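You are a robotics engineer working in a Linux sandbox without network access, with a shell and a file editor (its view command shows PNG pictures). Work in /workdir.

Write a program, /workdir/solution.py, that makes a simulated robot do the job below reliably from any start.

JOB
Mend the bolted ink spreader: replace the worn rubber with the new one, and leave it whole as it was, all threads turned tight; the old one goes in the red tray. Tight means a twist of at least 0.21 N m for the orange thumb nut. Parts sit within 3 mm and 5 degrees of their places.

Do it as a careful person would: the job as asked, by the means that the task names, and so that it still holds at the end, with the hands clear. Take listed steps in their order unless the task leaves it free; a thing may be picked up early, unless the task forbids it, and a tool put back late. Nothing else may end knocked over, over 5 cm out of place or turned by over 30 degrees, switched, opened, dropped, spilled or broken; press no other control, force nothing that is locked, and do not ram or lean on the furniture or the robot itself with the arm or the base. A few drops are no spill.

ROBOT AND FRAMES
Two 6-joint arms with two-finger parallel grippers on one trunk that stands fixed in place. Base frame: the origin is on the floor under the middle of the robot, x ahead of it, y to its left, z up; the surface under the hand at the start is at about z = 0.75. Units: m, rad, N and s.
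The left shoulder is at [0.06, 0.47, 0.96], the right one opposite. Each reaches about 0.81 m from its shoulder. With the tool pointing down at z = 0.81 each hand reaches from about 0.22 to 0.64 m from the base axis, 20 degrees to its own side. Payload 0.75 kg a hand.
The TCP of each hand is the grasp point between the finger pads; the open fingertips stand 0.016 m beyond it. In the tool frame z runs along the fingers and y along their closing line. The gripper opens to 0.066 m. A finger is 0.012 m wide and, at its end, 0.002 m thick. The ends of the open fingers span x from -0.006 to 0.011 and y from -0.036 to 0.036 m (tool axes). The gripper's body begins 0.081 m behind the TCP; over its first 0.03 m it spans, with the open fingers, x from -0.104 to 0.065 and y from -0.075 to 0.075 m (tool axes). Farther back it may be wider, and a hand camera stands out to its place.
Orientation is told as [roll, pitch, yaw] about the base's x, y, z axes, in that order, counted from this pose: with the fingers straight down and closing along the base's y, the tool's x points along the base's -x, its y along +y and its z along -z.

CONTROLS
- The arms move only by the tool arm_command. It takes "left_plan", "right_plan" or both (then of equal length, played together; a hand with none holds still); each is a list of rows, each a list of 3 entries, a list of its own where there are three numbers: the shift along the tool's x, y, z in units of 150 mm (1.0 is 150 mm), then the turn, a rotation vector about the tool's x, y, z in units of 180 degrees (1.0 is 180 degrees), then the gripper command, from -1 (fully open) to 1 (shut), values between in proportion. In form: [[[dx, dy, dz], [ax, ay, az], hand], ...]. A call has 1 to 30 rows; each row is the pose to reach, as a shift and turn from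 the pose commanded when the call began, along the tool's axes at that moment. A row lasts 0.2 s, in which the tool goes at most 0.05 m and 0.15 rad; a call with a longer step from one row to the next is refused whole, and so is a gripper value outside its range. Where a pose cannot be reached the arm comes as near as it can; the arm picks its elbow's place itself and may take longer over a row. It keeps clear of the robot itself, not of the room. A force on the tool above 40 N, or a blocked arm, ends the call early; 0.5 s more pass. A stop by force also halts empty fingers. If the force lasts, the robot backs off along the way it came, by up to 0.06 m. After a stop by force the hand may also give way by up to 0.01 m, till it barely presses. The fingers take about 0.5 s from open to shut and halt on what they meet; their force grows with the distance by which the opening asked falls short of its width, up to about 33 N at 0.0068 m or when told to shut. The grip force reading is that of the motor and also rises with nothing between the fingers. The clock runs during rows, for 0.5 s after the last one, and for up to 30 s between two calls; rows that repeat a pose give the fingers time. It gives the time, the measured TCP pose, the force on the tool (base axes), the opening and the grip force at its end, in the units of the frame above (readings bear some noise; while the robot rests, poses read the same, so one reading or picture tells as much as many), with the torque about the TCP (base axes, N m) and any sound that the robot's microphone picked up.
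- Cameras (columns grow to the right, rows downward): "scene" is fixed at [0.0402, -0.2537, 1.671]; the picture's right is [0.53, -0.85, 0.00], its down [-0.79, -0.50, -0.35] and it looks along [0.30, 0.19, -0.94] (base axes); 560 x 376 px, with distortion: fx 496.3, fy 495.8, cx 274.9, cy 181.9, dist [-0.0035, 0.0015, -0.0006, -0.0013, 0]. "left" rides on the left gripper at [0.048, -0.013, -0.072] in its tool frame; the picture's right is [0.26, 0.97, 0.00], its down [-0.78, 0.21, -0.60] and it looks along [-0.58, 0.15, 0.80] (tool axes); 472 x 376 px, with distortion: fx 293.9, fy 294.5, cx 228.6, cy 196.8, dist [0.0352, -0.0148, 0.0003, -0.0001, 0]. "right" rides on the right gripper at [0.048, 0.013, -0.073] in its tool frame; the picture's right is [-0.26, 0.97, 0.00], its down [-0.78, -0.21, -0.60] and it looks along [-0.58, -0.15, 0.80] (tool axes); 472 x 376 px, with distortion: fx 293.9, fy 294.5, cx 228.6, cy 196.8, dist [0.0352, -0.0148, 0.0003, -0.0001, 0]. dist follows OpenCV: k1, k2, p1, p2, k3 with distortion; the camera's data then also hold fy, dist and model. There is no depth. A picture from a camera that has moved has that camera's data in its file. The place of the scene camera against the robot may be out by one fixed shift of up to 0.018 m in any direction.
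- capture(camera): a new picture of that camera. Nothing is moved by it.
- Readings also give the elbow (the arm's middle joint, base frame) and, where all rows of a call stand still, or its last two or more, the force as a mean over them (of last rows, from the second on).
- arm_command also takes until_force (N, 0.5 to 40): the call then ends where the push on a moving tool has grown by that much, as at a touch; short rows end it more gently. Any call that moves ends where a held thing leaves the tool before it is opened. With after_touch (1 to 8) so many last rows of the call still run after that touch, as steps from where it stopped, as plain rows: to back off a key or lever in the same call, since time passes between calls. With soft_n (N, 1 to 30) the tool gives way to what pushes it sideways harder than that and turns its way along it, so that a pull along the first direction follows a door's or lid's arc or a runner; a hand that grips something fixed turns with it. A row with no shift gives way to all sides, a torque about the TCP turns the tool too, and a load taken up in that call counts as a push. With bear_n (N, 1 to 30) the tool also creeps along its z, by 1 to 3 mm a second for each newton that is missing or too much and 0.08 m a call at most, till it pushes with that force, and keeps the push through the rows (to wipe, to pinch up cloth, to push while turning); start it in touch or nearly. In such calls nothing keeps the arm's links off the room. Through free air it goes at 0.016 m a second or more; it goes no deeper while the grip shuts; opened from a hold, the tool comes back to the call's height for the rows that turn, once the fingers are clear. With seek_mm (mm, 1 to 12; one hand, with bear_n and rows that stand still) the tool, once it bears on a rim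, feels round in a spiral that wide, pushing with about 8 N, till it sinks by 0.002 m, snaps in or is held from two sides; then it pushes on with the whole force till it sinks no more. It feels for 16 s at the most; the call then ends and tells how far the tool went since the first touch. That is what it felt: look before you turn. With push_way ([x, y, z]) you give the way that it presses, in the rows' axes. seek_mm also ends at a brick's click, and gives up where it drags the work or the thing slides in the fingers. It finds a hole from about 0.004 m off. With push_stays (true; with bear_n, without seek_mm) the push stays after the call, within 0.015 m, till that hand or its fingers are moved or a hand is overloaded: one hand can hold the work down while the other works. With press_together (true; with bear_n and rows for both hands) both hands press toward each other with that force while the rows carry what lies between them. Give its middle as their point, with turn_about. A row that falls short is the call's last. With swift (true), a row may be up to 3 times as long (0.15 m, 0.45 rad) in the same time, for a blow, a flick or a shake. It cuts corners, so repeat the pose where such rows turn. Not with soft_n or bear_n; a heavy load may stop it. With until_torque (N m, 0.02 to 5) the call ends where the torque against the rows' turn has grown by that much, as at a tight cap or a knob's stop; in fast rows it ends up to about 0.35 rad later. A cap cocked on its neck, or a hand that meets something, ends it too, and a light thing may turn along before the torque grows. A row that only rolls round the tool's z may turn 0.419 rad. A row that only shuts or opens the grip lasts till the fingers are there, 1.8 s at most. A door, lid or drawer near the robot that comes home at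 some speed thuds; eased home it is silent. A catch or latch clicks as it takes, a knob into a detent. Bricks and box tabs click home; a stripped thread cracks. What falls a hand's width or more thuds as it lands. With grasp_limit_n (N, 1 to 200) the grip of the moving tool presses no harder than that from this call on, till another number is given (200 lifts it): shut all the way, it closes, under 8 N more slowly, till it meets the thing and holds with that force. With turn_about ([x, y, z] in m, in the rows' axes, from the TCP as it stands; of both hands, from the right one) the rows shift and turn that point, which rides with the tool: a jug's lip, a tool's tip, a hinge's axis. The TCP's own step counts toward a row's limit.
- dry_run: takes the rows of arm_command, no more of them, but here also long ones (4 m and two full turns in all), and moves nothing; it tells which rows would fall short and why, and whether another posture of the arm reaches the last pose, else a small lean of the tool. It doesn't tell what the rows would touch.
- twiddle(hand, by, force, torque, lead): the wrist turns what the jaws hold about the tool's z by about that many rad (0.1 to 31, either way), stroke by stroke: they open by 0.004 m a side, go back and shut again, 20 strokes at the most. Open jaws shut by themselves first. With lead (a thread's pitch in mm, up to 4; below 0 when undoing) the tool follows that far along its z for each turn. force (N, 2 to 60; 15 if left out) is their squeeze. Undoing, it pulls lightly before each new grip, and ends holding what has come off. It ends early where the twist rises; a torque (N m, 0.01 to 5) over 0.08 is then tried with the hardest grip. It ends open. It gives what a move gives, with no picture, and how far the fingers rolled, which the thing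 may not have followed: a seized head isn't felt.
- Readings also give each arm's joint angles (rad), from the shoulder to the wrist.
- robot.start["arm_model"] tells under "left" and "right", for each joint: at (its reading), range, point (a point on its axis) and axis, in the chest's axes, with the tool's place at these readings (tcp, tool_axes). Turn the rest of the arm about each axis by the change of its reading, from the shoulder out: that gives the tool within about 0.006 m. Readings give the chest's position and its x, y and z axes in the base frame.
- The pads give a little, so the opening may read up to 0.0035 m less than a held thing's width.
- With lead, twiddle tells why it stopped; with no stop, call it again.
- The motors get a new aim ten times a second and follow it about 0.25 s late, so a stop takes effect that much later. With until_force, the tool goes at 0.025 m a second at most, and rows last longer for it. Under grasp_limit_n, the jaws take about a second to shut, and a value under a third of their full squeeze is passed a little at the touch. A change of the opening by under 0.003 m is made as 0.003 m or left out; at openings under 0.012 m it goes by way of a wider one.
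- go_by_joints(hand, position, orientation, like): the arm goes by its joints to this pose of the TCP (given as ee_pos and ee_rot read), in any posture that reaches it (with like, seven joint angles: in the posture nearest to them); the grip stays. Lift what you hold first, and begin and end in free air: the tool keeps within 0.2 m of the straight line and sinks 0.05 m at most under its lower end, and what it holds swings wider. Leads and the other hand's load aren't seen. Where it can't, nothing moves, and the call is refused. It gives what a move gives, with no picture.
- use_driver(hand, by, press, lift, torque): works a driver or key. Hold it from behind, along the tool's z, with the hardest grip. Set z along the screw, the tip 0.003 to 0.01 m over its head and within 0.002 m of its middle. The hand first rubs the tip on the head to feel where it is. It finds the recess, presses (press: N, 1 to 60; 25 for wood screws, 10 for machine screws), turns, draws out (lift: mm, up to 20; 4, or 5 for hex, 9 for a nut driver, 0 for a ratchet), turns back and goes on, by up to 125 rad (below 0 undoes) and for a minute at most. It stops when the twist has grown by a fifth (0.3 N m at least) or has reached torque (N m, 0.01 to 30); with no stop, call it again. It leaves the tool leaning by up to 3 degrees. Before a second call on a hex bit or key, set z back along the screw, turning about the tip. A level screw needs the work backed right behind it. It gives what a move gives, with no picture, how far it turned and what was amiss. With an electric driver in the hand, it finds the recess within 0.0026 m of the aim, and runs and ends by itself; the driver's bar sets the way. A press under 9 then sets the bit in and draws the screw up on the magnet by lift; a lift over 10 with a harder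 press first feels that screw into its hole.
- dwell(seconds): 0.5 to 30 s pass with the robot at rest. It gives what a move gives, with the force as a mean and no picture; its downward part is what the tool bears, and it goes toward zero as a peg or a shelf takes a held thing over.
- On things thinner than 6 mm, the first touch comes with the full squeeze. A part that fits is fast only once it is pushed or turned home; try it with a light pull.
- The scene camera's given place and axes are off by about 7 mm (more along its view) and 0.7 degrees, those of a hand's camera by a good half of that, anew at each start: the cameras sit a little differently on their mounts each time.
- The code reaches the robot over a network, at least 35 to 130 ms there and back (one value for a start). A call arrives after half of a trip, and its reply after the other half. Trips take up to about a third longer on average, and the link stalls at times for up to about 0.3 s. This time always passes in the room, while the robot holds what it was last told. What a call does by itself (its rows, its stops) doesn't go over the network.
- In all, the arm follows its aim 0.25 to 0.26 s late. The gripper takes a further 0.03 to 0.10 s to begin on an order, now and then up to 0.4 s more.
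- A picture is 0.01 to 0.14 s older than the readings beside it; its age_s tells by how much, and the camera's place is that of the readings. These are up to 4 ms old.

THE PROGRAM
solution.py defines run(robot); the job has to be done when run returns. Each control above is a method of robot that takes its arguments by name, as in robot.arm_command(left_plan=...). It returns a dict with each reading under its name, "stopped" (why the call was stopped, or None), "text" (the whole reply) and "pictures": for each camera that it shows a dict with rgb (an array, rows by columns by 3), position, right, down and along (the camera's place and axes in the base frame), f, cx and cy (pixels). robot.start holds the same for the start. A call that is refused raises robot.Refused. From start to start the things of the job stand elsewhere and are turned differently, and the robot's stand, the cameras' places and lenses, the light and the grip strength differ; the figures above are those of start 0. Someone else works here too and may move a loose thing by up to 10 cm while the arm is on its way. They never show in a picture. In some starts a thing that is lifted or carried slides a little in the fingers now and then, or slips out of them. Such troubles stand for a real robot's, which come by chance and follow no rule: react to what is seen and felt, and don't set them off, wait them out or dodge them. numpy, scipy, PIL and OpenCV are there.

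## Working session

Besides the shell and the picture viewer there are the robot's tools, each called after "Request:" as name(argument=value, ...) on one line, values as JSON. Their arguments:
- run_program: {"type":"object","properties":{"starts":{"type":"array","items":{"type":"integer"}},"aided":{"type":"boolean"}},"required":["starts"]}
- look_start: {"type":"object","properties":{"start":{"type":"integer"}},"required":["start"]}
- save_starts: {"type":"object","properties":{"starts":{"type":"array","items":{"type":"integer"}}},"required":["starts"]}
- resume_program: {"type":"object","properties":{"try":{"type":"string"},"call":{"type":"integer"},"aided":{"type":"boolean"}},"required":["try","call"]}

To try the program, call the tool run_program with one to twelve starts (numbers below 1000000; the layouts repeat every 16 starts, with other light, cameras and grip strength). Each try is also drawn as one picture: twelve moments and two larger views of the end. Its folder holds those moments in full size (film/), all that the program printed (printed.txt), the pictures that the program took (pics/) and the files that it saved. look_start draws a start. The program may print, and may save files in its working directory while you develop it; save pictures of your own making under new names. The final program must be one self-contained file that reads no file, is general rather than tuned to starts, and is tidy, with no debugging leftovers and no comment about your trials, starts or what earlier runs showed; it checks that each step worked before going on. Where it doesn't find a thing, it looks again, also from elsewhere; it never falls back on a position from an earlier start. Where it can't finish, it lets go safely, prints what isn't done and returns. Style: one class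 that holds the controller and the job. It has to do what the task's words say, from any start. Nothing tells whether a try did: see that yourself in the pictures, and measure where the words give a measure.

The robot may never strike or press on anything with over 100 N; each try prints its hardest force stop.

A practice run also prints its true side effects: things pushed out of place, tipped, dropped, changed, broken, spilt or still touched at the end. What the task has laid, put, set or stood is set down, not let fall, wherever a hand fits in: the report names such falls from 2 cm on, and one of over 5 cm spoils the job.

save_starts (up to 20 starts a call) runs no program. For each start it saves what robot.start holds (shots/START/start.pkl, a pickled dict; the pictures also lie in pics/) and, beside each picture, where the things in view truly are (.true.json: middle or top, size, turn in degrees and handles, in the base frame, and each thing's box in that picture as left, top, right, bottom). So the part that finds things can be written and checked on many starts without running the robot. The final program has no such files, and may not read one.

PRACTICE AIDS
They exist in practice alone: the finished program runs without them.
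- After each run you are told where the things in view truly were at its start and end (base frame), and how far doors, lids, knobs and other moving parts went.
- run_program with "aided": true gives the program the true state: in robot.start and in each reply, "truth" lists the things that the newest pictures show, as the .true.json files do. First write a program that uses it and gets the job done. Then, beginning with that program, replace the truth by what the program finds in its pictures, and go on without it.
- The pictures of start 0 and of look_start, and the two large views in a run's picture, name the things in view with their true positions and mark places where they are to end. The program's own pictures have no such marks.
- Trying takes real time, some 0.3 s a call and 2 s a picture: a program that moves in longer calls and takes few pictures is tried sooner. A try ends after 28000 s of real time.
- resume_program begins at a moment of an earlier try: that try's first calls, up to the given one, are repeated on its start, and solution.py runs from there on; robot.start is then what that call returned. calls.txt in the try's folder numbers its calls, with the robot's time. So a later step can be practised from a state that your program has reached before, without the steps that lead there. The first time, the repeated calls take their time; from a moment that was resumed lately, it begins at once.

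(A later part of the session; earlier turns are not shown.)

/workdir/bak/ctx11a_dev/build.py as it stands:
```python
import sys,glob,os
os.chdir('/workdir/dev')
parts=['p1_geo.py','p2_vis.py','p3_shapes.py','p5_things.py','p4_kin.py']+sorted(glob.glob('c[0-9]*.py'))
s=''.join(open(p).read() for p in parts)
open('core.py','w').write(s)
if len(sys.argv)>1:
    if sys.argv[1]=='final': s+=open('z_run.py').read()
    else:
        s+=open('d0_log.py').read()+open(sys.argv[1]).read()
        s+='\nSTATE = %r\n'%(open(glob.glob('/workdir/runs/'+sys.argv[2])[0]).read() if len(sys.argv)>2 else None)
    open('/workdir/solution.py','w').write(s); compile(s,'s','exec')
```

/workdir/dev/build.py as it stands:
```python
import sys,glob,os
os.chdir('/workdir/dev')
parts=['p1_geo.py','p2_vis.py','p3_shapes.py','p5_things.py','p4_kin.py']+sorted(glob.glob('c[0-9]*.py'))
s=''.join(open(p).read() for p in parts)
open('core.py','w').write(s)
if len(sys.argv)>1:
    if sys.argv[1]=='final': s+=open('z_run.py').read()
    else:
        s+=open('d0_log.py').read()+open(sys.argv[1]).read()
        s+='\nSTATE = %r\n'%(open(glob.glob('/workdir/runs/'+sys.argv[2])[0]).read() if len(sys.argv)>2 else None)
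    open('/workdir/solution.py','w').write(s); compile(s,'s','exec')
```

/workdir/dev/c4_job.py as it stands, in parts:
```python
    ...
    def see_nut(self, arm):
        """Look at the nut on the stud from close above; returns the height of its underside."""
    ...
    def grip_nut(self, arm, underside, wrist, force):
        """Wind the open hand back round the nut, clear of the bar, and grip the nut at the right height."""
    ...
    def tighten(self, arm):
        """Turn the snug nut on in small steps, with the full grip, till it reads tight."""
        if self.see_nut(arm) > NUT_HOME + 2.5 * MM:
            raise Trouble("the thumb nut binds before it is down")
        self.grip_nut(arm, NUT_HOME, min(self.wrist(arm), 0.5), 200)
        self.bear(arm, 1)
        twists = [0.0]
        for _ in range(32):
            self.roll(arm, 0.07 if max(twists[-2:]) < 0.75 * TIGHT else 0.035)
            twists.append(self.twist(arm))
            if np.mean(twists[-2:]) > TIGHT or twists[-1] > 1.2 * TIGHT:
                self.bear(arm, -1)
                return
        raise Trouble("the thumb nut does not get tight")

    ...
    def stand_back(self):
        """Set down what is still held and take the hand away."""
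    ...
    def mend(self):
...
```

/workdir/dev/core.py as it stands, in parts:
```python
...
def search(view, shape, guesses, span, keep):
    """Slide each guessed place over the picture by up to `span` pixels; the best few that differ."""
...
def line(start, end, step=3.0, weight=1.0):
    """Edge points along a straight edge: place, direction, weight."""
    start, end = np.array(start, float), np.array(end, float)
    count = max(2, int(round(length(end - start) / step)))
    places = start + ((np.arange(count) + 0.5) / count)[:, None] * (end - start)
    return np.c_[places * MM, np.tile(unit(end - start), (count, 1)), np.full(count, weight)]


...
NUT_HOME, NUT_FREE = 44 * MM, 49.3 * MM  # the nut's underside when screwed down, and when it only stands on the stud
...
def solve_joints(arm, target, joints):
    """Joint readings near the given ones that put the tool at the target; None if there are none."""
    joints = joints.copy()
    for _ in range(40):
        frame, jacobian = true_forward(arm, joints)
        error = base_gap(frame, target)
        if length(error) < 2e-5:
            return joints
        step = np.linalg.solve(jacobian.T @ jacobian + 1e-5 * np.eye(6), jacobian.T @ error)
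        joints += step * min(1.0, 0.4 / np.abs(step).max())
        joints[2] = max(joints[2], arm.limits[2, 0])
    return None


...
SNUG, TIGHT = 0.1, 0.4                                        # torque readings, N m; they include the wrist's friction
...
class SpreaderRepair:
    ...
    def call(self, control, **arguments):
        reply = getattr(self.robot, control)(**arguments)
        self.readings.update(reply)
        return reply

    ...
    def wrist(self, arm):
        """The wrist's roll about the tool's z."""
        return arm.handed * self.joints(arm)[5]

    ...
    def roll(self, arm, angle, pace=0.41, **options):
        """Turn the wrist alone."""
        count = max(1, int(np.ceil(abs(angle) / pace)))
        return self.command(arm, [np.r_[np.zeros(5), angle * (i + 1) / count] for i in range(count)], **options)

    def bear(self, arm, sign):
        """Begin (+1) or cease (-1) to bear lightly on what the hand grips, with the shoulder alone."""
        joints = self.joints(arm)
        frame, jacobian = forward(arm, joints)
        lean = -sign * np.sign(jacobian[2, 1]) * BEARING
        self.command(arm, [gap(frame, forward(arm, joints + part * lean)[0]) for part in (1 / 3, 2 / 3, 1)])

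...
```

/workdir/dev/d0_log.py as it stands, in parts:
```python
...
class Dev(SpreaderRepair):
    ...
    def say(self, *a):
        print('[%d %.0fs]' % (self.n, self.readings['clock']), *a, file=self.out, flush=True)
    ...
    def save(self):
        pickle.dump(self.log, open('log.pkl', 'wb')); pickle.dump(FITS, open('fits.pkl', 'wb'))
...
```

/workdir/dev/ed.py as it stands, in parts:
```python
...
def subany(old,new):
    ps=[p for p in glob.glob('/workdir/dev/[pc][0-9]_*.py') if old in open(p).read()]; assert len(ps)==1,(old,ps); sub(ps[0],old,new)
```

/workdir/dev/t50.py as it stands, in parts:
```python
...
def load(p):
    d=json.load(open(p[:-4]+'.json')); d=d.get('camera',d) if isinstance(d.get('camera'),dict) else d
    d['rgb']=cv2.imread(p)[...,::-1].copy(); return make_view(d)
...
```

```bash
cd /workdir; cat dev/e28.py; head -c 1500 truth.txt
```

```text
def experiment(x):
    arm = x.arms['left']; x.working = arm
    x.nut_seat.leeway = np.array((11, 11, 15, 300, 300, 500)) * MM
    x.spreader.shape = spreader_shape(2)
    arm.grip, arm.held, arm.goal, arm.misses = 1.0, x.nut, x.nut_seat, 0
    arm.hold = inverse(hand_pose(0, 0, 0.0193, np.pi / 2))
    x.look(arm); x.show(arm, 'start')
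    def tell(tag):
        r = x.call('capture', camera='left')
        T = {t['name']: t for t in r['truth']}
        print(tag, (x.tool(arm) @ arm.hold)[:3, 3] * 1e3, x.reading(arm, 'contact_force'), [(np.array(T[n]['centre']) * 1e3, T[n]['tilt']) for n in ('orange thumb nut',) if n in T])
    tell('before')
    x.bear(arm, 1); tell('bear')
    x.roll(arm, -SWING - x.wrist(arm)); tell('back')
    z = (x.tool(arm) @ arm.hold)[2, 3]
    x.bear(arm, -1); tell('cease')
    x.recover(arm)
    x.mend()
== 0 [0.3498, 0.0374, 0.9763] [0.405, -0.2755, 1.0061] [ 0.0402 -0.2537  1.671 ] [-0.0002, -0.0001, 0.9598]
   new rubber [0.386, 0.071, 0.768] [0.14, 0.046, 0.009] 19.0 5 [0.759, 0.777]
   clamp bar [0.405, -0.11, 0.789] [0.14, 0.024, 0.01] -90.0 0 [0.784, 0.794]
   orange thumb nut [0.405, -0.11, 0.802] [0.028, 0.028, 0.016] -90.0 0 [0.794, 0.81]
   worn rubber [0.394, -0.11, 0.779] [0.14, 0.046, 0.009] -90.0 0 [0.775, 0.784]
   spares board [0.387, 0.143, 0.758] [0.24, 0.2, 0.017] -95.0 0 [0.75, 0.767]
   red tray [0.395, -0.35, 0.764] [0.12, 0.19, 0.028] -100.0 0 [0.75, 0.778]
   spreader handle [0.436, -0.11, 0.783] [0.14, 0.09, 0.041] -90.0 0 [0.763, 0.804]
   spreader jig [0.425, -0.11, 0.762] [0.2, 0.14, 0.025] -90.0 0 [0.75, 0.775]
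   spreader leaflet [0.612, -0.134, 0.883] [0.42, 0.193, 0.265] -90.0 0 [0.75, 1.015]
   rubber band [0.458, -0.531, 0.751] [0.046, 0.025, 0.002] -90.0 0 [0.75, 0.752]
   jar lid [0.564, -0.576, 0.813] [0.057, 0.057, 0.016] -90.0 0 [0.805, 0.821]
   pigment jar [0.564, -0.576, 0.784] [0.056, 0.056, 0.068] -90.0 0 [0.75, 0.818]
== 1 [0.3515, 0.2246, 1.0298] [0.2842, -0.052, 1.046] [-0.0326  0.6665  1.859 ] [0.0002, 0.0002, 0.9599]
   new rubber [0.403, 0.328, 0.768] [0.14, 0.046, 0.009] -170.0 8 [0.759, 0.777]
   clamp bar [0.405, 0.04, 0.789] [0.14, 0.024, 0.01] -90.0 0 [0.784, 0.794]
   orange thumb nut [0.405, 0.04, 0.802] [0.028, 0.028, 0.016] -90.0 0 [0.794, 0.81]
   worn rubber [0.394, 0.04, 0.779] [0.14, 0.046, 0.009] -90.0 0 [0.775,
```

```bash
cd /workdir/dev; python3 t48.py 042_start167 349 361; echo; python3 t48.py 042_start164 326 343; echo;  python3 t48.py 042_start161 368 388
```

```text
349 l  4 cmd dz  -1.7 roll  0.0 z 67.9 m-c [-0.1  2.3 -5.5] dq [-2.6  8.5  1.8  0.5  0.7 31.8] tau [ 2.  4. -2.  0. -4. -0.] w40 
350 l  3 cmd dz  -0.0 roll  0.0 z 68.1 m-c [-0.4  2.  -5.3] dq [-2.5  7.5  3.   2.5 -0.4 31.4] tau [-1. -5. -8. -0. -6. -0.] w25 
351 l  3 cmd dz -13.3 roll -0.0 z 67.8 m-c [ 1.6 -0.6  7.9] dq [ -2.2 -13.6   0.3   2.5   1.8  29.7] tau [ 2. -3. 13.  2. 14. -0.] w25 
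352 l  1 cmd dz  -0.0 roll  0.1 z 67.9 m-c [ 2.1 -1.3  8. ] dq [ -2.5 -11.8  -3.4   3.9   1.   64.1] tau [ -1. -26. -12.   2.   1.   2.] w25 
353 l  1 cmd dz  -0.0 roll  0.1 z 67.7 m-c [ 2.1 -1.1  7.8] dq [ -2.1 -11.4  -3.6   2.    1.7  50. ] tau [ -1. -58. -29.   1.   1.   1.] w25 
354 l  1 cmd dz  -0.0 roll  0.1 z 67.7 m-c [ 2.1 -1.1  7.8] dq [ -1.9 -11.7  -2.9   1.4   1.   48.4] tau [ -1. -51. -27.   1.  -0.   1.] w25 
355 l  1 cmd dz  -0.0 roll  0.1 z 67.8 m-c [ 1.9 -0.9  7.9] dq [ -1.6 -10.4  -6.    0.4   5.5  84.1] tau [-3. -1. 15.  1. 16.  4.] w25 
356 l  1 cmd dz  -0.0 roll  0.0 z 67.7 m-c [ 2.2 -1.   7.8] dq [ -2.5  -7.8 -10.8   2.2   8.5  62.8] tau [ -2. -37. -22.   1.  -3.   2.] w25 
357 l  1 cmd dz  -0.0 roll  0.0 z 67.7 m-c [ 2.2 -1.   7.8] dq [ -2.5 -12.7  -1.1   2.4  -0.6  49.7] tau [ -2. -58. -38.  -0.  -8.   1.] w25 
358 l  1 cmd dz  -0.0 roll  0.1 z 67.8 m-c [ 2.  -0.8  7.9] dq [ -2.3 -12.9  -1.    1.8   0.9  90.1] tau [ 3. -9. 10.  4. 16.  5.] w25 
359 l  3 cmd dz  13.4 roll  0.0 z 68.1 m-c [ 0.4  2.3 -5.3] dq [-3.   8.3  1.5 -0.6 -0.6 72. ] tau [-4. -2. -1.  1. -1.  3.] w25 
360 l  3 cmd dz  -0.0 roll  0.0 z 68.3 m-c [ 0.4  2.2 -5.1] dq [-3.1  9.  -0.5  0.2  1.1 32.8] tau [ 1.  1. -5.  0. -6. -0.] w44 
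361 l  5 cmd dz  19.9 roll  0.0 z 85.0 m-c [-0.1  2.7 -8.3] dq [ -3.    7.   14.1   0.1 -11.5  33.3] tau [  5.  -4. -19.   2. -18.   0.] w44 

326 r  3 cmd dz  -0.0 roll  0.0 z 64.0 m-c [-0.5 -0.  -3.8] dq [  0.9   0.9  11.1  -0.9 -12.9 -12.8] tau [-1. -7. -2. -0.  1.  0.] w25 
327 r  3 cmd dz -13.3 roll -0.0 z 64.0 m-c [2.  2.5 9.3] dq [  0.3 -20.8   8.7  -1.1 -11.8 -13.4] tau [ -1. -21.   0.  -0.  12.   0.] w25 
328 r  1 cmd dz  -0.0 roll  0.1 z 64.0 m-c [2.  2.7 9.3] dq [  0.2 -16.6   0.5  -0.3  -5.5 -23.9] tau [ -3. -25.   1.  -1.  14.  -1.] w25 
329 r  1 cmd dz  -0.0 roll  0.1 z 63.9 m-c [2.  2.6 9.2] dq [  0.3 -18.3   4.1  -0.9  -8.3 -20.7] tau [  0. -48. -25.   1.   0.  -1.] w25 
330 r  1 cmd dz  -0.0 roll  0.1 z 63.9 m-c [2.  2.7 9.2] dq [  0.5 -17.7   2.9  -1.1  -7.7 -26.6] tau [ -3. -52. -29.  -1.  -2.  -1.] w25 
331 r  1 cmd dz  -0.0 roll  0.1 z 63.9 m-c [2.2 3.1 9.2] dq [  0.5 -18.2   3.9  -0.9 -10.7 -26.4] tau [ -2. -39. -21.  -2.   0.  -2.] w25 
332 r  1 cmd dz  -0.0 roll  0.1 z 64.1 m-c [2.4 3.5 9.4] dq [  0.9 -12.3  -8.4  -1.5  -2.1 -42.3] tau [  8. -15.   5.   2.  14.  -2.] w25 
333 r  1 cmd dz  -0.0 roll  0.1 z 63.9 m-c [2.2 3.4 9.2] dq [  1.  -13.2  -5.9  -1.3  -3.4 -19.1] tau [ -1. -49. -22.  -0.   4.  -1.] w25 
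334 r  1 cmd dz  -0.0 roll  0.1 z 64.0 m-c [2.1 3.5 9.3] dq [  1.1 -17.9   2.8  -0.9 -10.9 -22.7] tau [ -0. -35. -12.  -1.   7.  -1.] w25 
335 r  1 cmd dz  -0.0 roll  0.1 z 64.1 m-c [2.2 3.6 9.4] dq [  0.8 -13.9  -5.2  -0.2  -4.6 -58.3] tau [ -5. -14.   7.  -2.  15.  -4.] w25 
336 r  1 cmd dz  -0.0 roll  0.0 z 64.1 m-c [2.2 3.6 9.4] dq [  0.7 -10.9 -11.2   0.1   0.4 -63.5] tau [ -0. -14.   9.  -0.  17.  -4.] w25 
337 r  1 cmd dz  -0.0 roll  0.0 z 64.0 m-c [2.2 3.6 9.3] dq [  0.9 -14.   -4.8  -0.4  -5.  -35. ] tau [  5. -10.   6.   2.  12.  -2.] w25 
338 r  1 cmd dz  -0.0 roll  0.0 z 64.0 m-c [2.3 3.5 9.3] dq [  0.8 -11.  -10.6  -0.7  -0.1 -64.3] tau [ -1. -22.   0.  -1.  12.  -4.] w25 
339 r  1 cmd dz  -0.0 roll  0.0 z 63.8 m-c [2.2 3.2 9.1] dq [  1.  -19.    5.8  -1.9 -12.8 -26.2] tau [  5. -64. -41.  -0.  -8.  -1.] w25 
340 r  1 cmd dz  -0.0 roll  0.0 z 63.9 m-c [2.2 3.4 9.2] dq [  1.1 -18.9   5.2  -1.5 -13.  -38.1] tau [ -4. -45. -23.  -3.   0.  -2.] w25 
341 r  1 cmd dz  -0.0 roll  0.1 z 64.1 m-c [2.3 3.6 9.4] dq [  1.1 -10.6 -11.8  -1.4   0.7 -82.7] tau [ 3. -5. 12. -1. 15. -6.] w25 
342 r  3 cmd dz  13.4 roll  0.0 z 63.9 m-c [-0.2  0.9 -3.9] dq [  2.1   8.3  -3.   -2.4  -5.2 -69.1] tau [  3. -10. -15.  -1. -12.  -5.] w25 
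343 r  3 cmd dz  -0.0 roll  0.0 z 64.2 m-c [-0.1  1.2 -3.6] dq [ 2.2  8.6 -4.8 -1.9 -4.8 -9. ] tau [-0.  2.  1. -0.  1. -0.] w44 

368 l  3 cmd dz  -0.0 roll  0.0 z 66.1 m-c [ 0.1  0.2 -2.7] dq [ 0.4  6.2 -2.4 -1.9 -0.3 21.4] tau [ -1.  -6. -16.  -1. -10.   0.] w25 
369 l  3 cmd dz -12.6 roll  0.0 z 65.9 m-c [ 2.  -2.6  9.9] dq [  0.5 -16.3  -2.5  -1.7  -0.7  21.6] tau [  1. -20.  -2.   1.   6.   0.] w25 
370 l  1 cmd dz  -0.0 roll  0.1 z 65.9 m-c [ 2.1 -2.6  9.9] dq [  0.4 -15.2  -4.7  -1.5   1.6  45.4] tau [ -3. -27.  -5.   1.   7.   1.] w25 
371 l  1 cmd dz  -0.0 roll  0.1 z 65.8 m-c [ 2.2 -2.7  9.8] dq [  0.2 -15.   -4.8  -1.2   0.8  39.2] tau [ -6. -40. -22.  -1.  -1.   1.] w25 
372 l  1 cmd dz  -0.0 roll  0.1 z 65.8 m-c [ 2.2 -2.7  9.8] dq [  0.1 -13.2  -8.3  -0.9   4.9  37.2] tau [  3. -45. -24.   1.  -0.   1.] w25 
373 l  1 cmd dz  -0.0 roll  0.1 z 65.8 m-c [ 2.2 -2.7  9.8] dq [  0.2 -14.1  -6.5  -1.3   2.8  39.6] tau [ -2. -42. -21.  -1.   1.   1.] w25 
374 l  1 cmd dz  -0.0 roll  0.1 z 65.8 m-c [ 2.2 -2.7  9.8] dq [ -0.1 -13.9  -7.   -0.3   3.4  46. ] tau [ -3. -44. -24.  -1.  -0.   1.] w25 
375 l  1 cmd dz  -0.0 roll  0.1 z 65.8 m-c [ 2.2 -2.7  9.8] dq [  0.2 -13.5  -7.7  -1.1   4.2  47.7] tau [ -1. -45. -24.   0.  -0.   2.] w25 
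376 l  1 cmd dz  -0.0 roll  0.1 z 65.8 m-c [ 2.2 -2.7  9.8] dq [  0.2 -13.5  -7.8  -1.2   4.2  52.9] tau [  2. -45. -22.   1.   2.   2.] w25 
377 l  1 cmd dz  -0.0 roll  0.1 z 65.8 m-c [ 2.2 -2.7  9.8] dq [ -0.1 -13.7  -7.3  -0.2   3.7  56.2] tau [ -2. -42. -22.  -1.   1.   2.] w25 
378 l  1 cmd dz  -0.0 roll  0.1 z 65.8 m-c [ 2.2 -2.7  9.8] dq [  0.2 -14.1  -6.5  -1.2   2.8  60.1] tau [  2. -44. -23.   2.   1.   3.] w25 
379 l  1 cmd dz  -0.0 roll  0.0 z 65.8 m-c [ 2.2 -2.7  9.8] dq [  0.3 -14.4  -6.   -1.5   2.2  65.4] tau [ -0. -48. -25.   1.   0.   3.] w25 
380 l  1 cmd dz  -0.0 roll  0.0 z 65.8 m-c [ 2.2 -2.7  9.8] dq [  0.2 -14.7  -5.3  -1.2   1.4  64.2] tau [ -1. -43. -22.   1.   1.   3.] w25 
381 l  1 cmd dz  -0.0 roll  0.0 z 65.8 m-c [ 2.3 -2.7  9.8] dq [  0.1 -14.8  -5.   -1.3   0.8  68.2] tau [ -1. -38. -19.   2.   1.   4.] w25 
382 l  1 cmd dz  -0.0 roll  0.0 z 65.8 m-c [ 2.2 -2.7  9.8] dq [  0.  -13.8  -7.1  -0.6   3.4  70.9] tau [  1. -40. -18.   2.   2.   4.] w25 
383 l  1 cmd dz  -0.0 roll  0.0 z 65.8 m-c [ 2.2 -2.7  9.8] dq [ -0.1 -14.3  -6.1  -0.1   2.3  67.6] tau [ -6. -42. -19.   0.   2.   3.] w25 
384 l  1 cmd dz  -0.0 roll  0.0 z 65.8 m-c [ 2.2 -2.7  9.8] dq [ -0.1 -14.9  -5.1  -0.2   1.2  72.8] tau [ -2. -40. -20.   2.   2.   3.] w25 
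385 l  1 cmd dz  -0.0 roll  0.0 z 65.7 m-c [ 2.2 -2.8  9.7] dq [  0.2 -13.5  -7.5  -0.7   3.4  75.2] tau [  0. -43. -22.   2.   1.   4.] w25 
386 l  1 cmd dz  -0.0 roll  0.0 z 65.7 m-c [ 2.1 -2.8  9.7] dq [ -0.1 -14.9  -4.6   0.6   0.4  79.6] tau [ -2. -38. -20.   2.   1.   5.] w25 
387 l  3 cmd dz  12.7 roll -0.0 z 66.0 m-c [-0.   0.3 -2.8] dq [-0.2  7.4 -4.4 -0.3  2.8 67.8] tau [ -2. -17. -17.  -0.  -7.   4.] w25 
388 l  3 cmd dz  -0.0 roll  0.0 z 65.9 m-c [ 0.1  0.  -2.9] dq [-0.3  8.  -5.3  0.4  2.1 23.5] tau [ -1.  -6. -16.  -1. -10.  -0.] w44 
```

```bash
cd /workdir/dev; cat > t53.py <<'E'
import glob,re,sys,pickle,numpy as np
from PIL import Image, ImageDraw
END={'042_start164':-139,'042_start167':-116,'042_start171':-138,'042_start175':-149,'042_start160':-151,'042_start161':-185,'042_start162':-130,'042_start163':-131,'042_start170':-130,'042_start172':-123,'042_start173':-150,'042_start174':-155}
im=Image.new('RGB',(1300,800),'white'); d=ImageDraw.Draw(im)
X=lambda a:50+(-a-30)*7; Y=lambda t:750-t*1100
for a in range(-30,-200,-10): d.line([X(a),0,X(a),750],fill=(225,225,225)); d.text((X(a)-8,760),str(a),fill='black')
for t in range(7): d.line([50,Y(t/10),1300,Y(t/10)],fill=(225,225,225)); d.text((10,Y(t/10)),str(t/10),fill='black')
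import colorsys
fs=sorted(glob.glob('/workdir/runs/041*/dev.txt')+glob.glob('/workdir/runs/042*/dev.txt'))
for i,f in enumerate(fs):
    run=f.split('/')[-2]; out=[]
    for l in open(f):
        m=re.search(r'roll 0\.0[47] None (\w) \[[^\]]*\] q6 (\S+) F \[([^\]]*)\] M \[([^\]]*)\]',l)
        if m: out.append((float(m.group(2)),float(m.group(4).split()[2])))
    if run not in END:
        log=pickle.load(open(f.replace('dev.txt','log.pkl'),'rb'))
        for n,c,k,r in log:
            for t in r.get('truth') or []:
                if t['name']=='orange thumb nut': END[run]=[v for kk,v in t.items() if 'turn' in kk or 'yaw' in kk][0]
        if END[run]>90: END[run]-=360
    out=np.array(out[-25:]); a=END[run]+np.degrees(out[-1,0]-out[:,0])
    c=tuple(int(200*v) for v in colorsys.hsv_to_rgb(i*0.381%1,1,1))
    d.line([(X(x),Y(y)) for x,y in zip(a,out[:,1])],fill=c,width=2); d.text((X(a[-1])+3,Y(out[-1,1])-10),run[-3:],fill=c)
    print(run,END[run], np.round(np.polyfit(-np.radians(a[-10:]-a[-1]),out[-10:,1],1),2))
im.save('/workdir/v/a.png')
E
python3 t53.py
```

```text
041_start132 50.0 [0.65 0.45]
041_start135 -144.0 [0.36 0.36]
041_start139 -16.0 [0.79 0.43]
041_start143 -126.0 [0.57 0.38]
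041_start144 -157.0 [0.34 0.39]
041_start146 -126.0 [0.42 0.41]
041_start148 -140.0 [0.23 0.4 ]
041_start151 -144.0 [0.63 0.44]
041_start154 89.0 [0.49 0.43]
041_start155 -154.0 [0.51 0.35]
041_start158 -166.0 [0.7  0.43]
041_start159 -142.0 [0.5  0.39]
042_start160 -151 [0.21 0.36]
042_start161 -185 [0.59 0.43]
042_start162 -130 [0.78 0.4 ]
042_start163 -131 [0.45 0.43]
042_start164 -139 [0.5  0.35]
042_start167 -116 [0.6  0.31]
042_start170 -130 [0.31 0.4 ]
042_start171 -138 [0.32 0.35]
042_start172 -123 [0.48 0.32]
042_start173 -150 [0.62 0.42]
042_start174 -155 [0.48 0.38]
042_start175 -149 [0.53 0.37]
```

View /workdir/v/a.png

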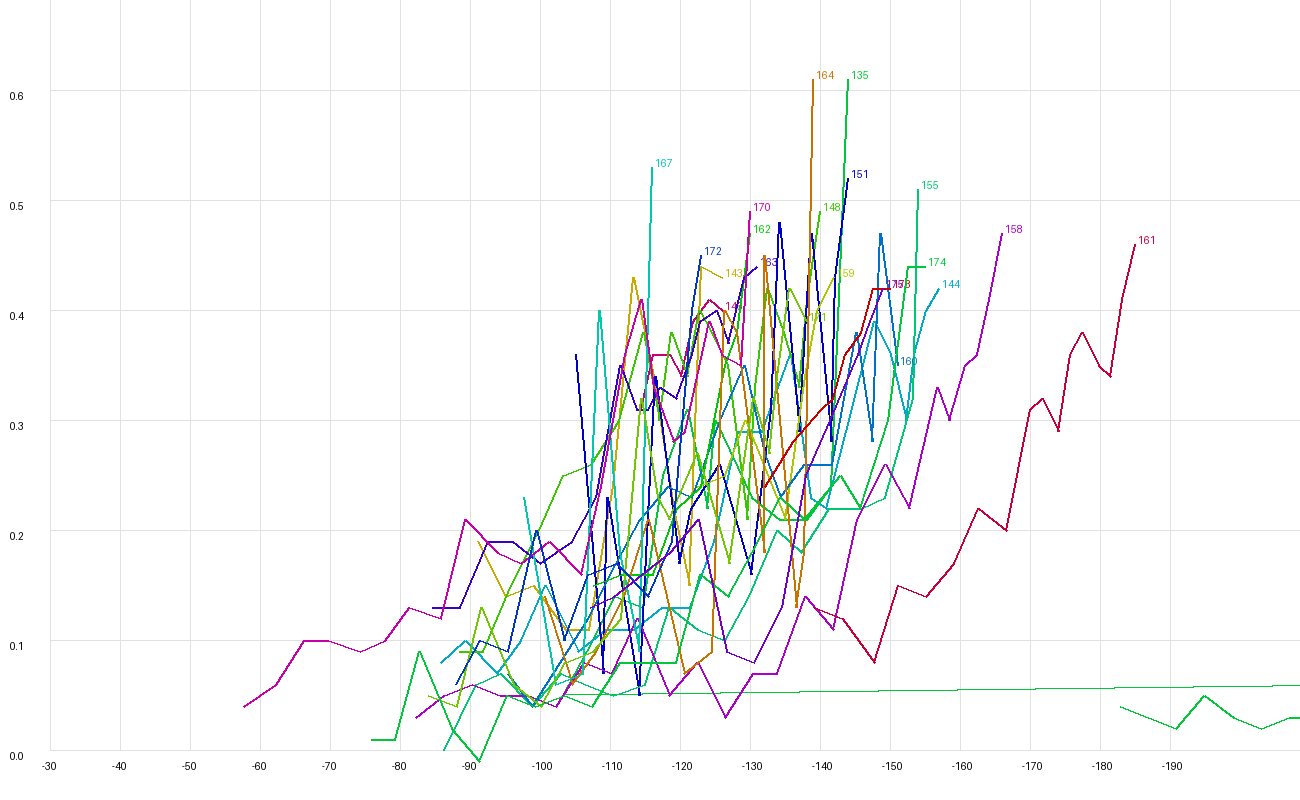

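```bash
cd /workdir/dev; cat ed.py; python3 - <<'E'
from ed import *
subany('''        """Turn the snug nut on in small steps, with the full grip, till it reads tight."""''','''        """Turn the snug nut on in small steps, with the full grip, till the jerky twist has read tight three times."""''')
subany('''min(self.wrist(arm), 0.5), 200)''','''min(self.wrist(arm), 0.0), 200)''')
subany('''        for _ in range(32):
            self.roll(arm, 0.07 if''','''        for _ in range(40):
            self.roll(arm, 0.07 if''')
subany('''            if np.mean(twists[-2:]) > TIGHT or twists[-1] > 1.2 * TIGHT:''','''            if sum(twist > TIGHT for twist in twists) == 3:''')
E
cat > e29.py <<'E'
def experiment(x):
    x.mend()
    arm = x.main
    x.say('OVER')
    x.see_nut(arm)
    def tell():
        r = x.call('capture', camera=arm.side)
        x.say('TRUTH', [(t['name'], {k: v for k, v in t.items() if 'turn' in k or 'yaw' in k}) for t in r.get('truth') or [] if t['name'] in ('orange thumb nut', 'clamp bar')])
    x.grip_nut(arm, NUT_HOME, 0.0, 200)
    x.bear(arm, 1)
    tell()
    for i in range(24):
        x.roll(arm, 0.05)
        if i % 6 == 5: tell()
    x.bear(arm, -1)
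    x.stand_back()
E
python3 build.py e29.py; grep -n "def tighten" -A16 c4_job.py
```

```text
import glob
def sub(path, old, new):
    s=open(path).read(); assert s.count(old)==1,(path,old,s.count(old)); open(path,'w').write(s.replace(old,new))
def subany(old,new):
    ps=[p for p in glob.glob('/workdir/dev/[pc][0-9]_*.py') if old in open(p).read()]; assert len(ps)==1,(old,ps); sub(ps[0],old,new)
97:    def tighten(self, arm):
98-        """Turn the snug nut on in small steps, with the full grip, till the jerky twist has read tight three times."""
99-        if self.see_nut(arm) > NUT_HOME + 2.5 * MM:
100-            raise Trouble("the thumb nut binds before it is down")
101-        self.grip_nut(arm, NUT_HOME, min(self.wrist(arm), 0.0), 200)
102-        self.bear(arm, 1)
103-        twists = [0.0]
104-        for _ in range(40):
105-            self.roll(arm, 0.07 if max(twists[-2:]) < 0.75 * TIGHT else 0.035)
106-            twists.append(self.twist(arm))
107-            if sum(twist > TIGHT for twist in twists) == 3:
108-                self.bear(arm, -1)
109-                return
110-        raise Trouble("the thumb nut does not get tight")
111-
112-    def take_nut_off(self):
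113-        if not self.working.held and self.lies_at(self.nut, self.nut_seat):
```

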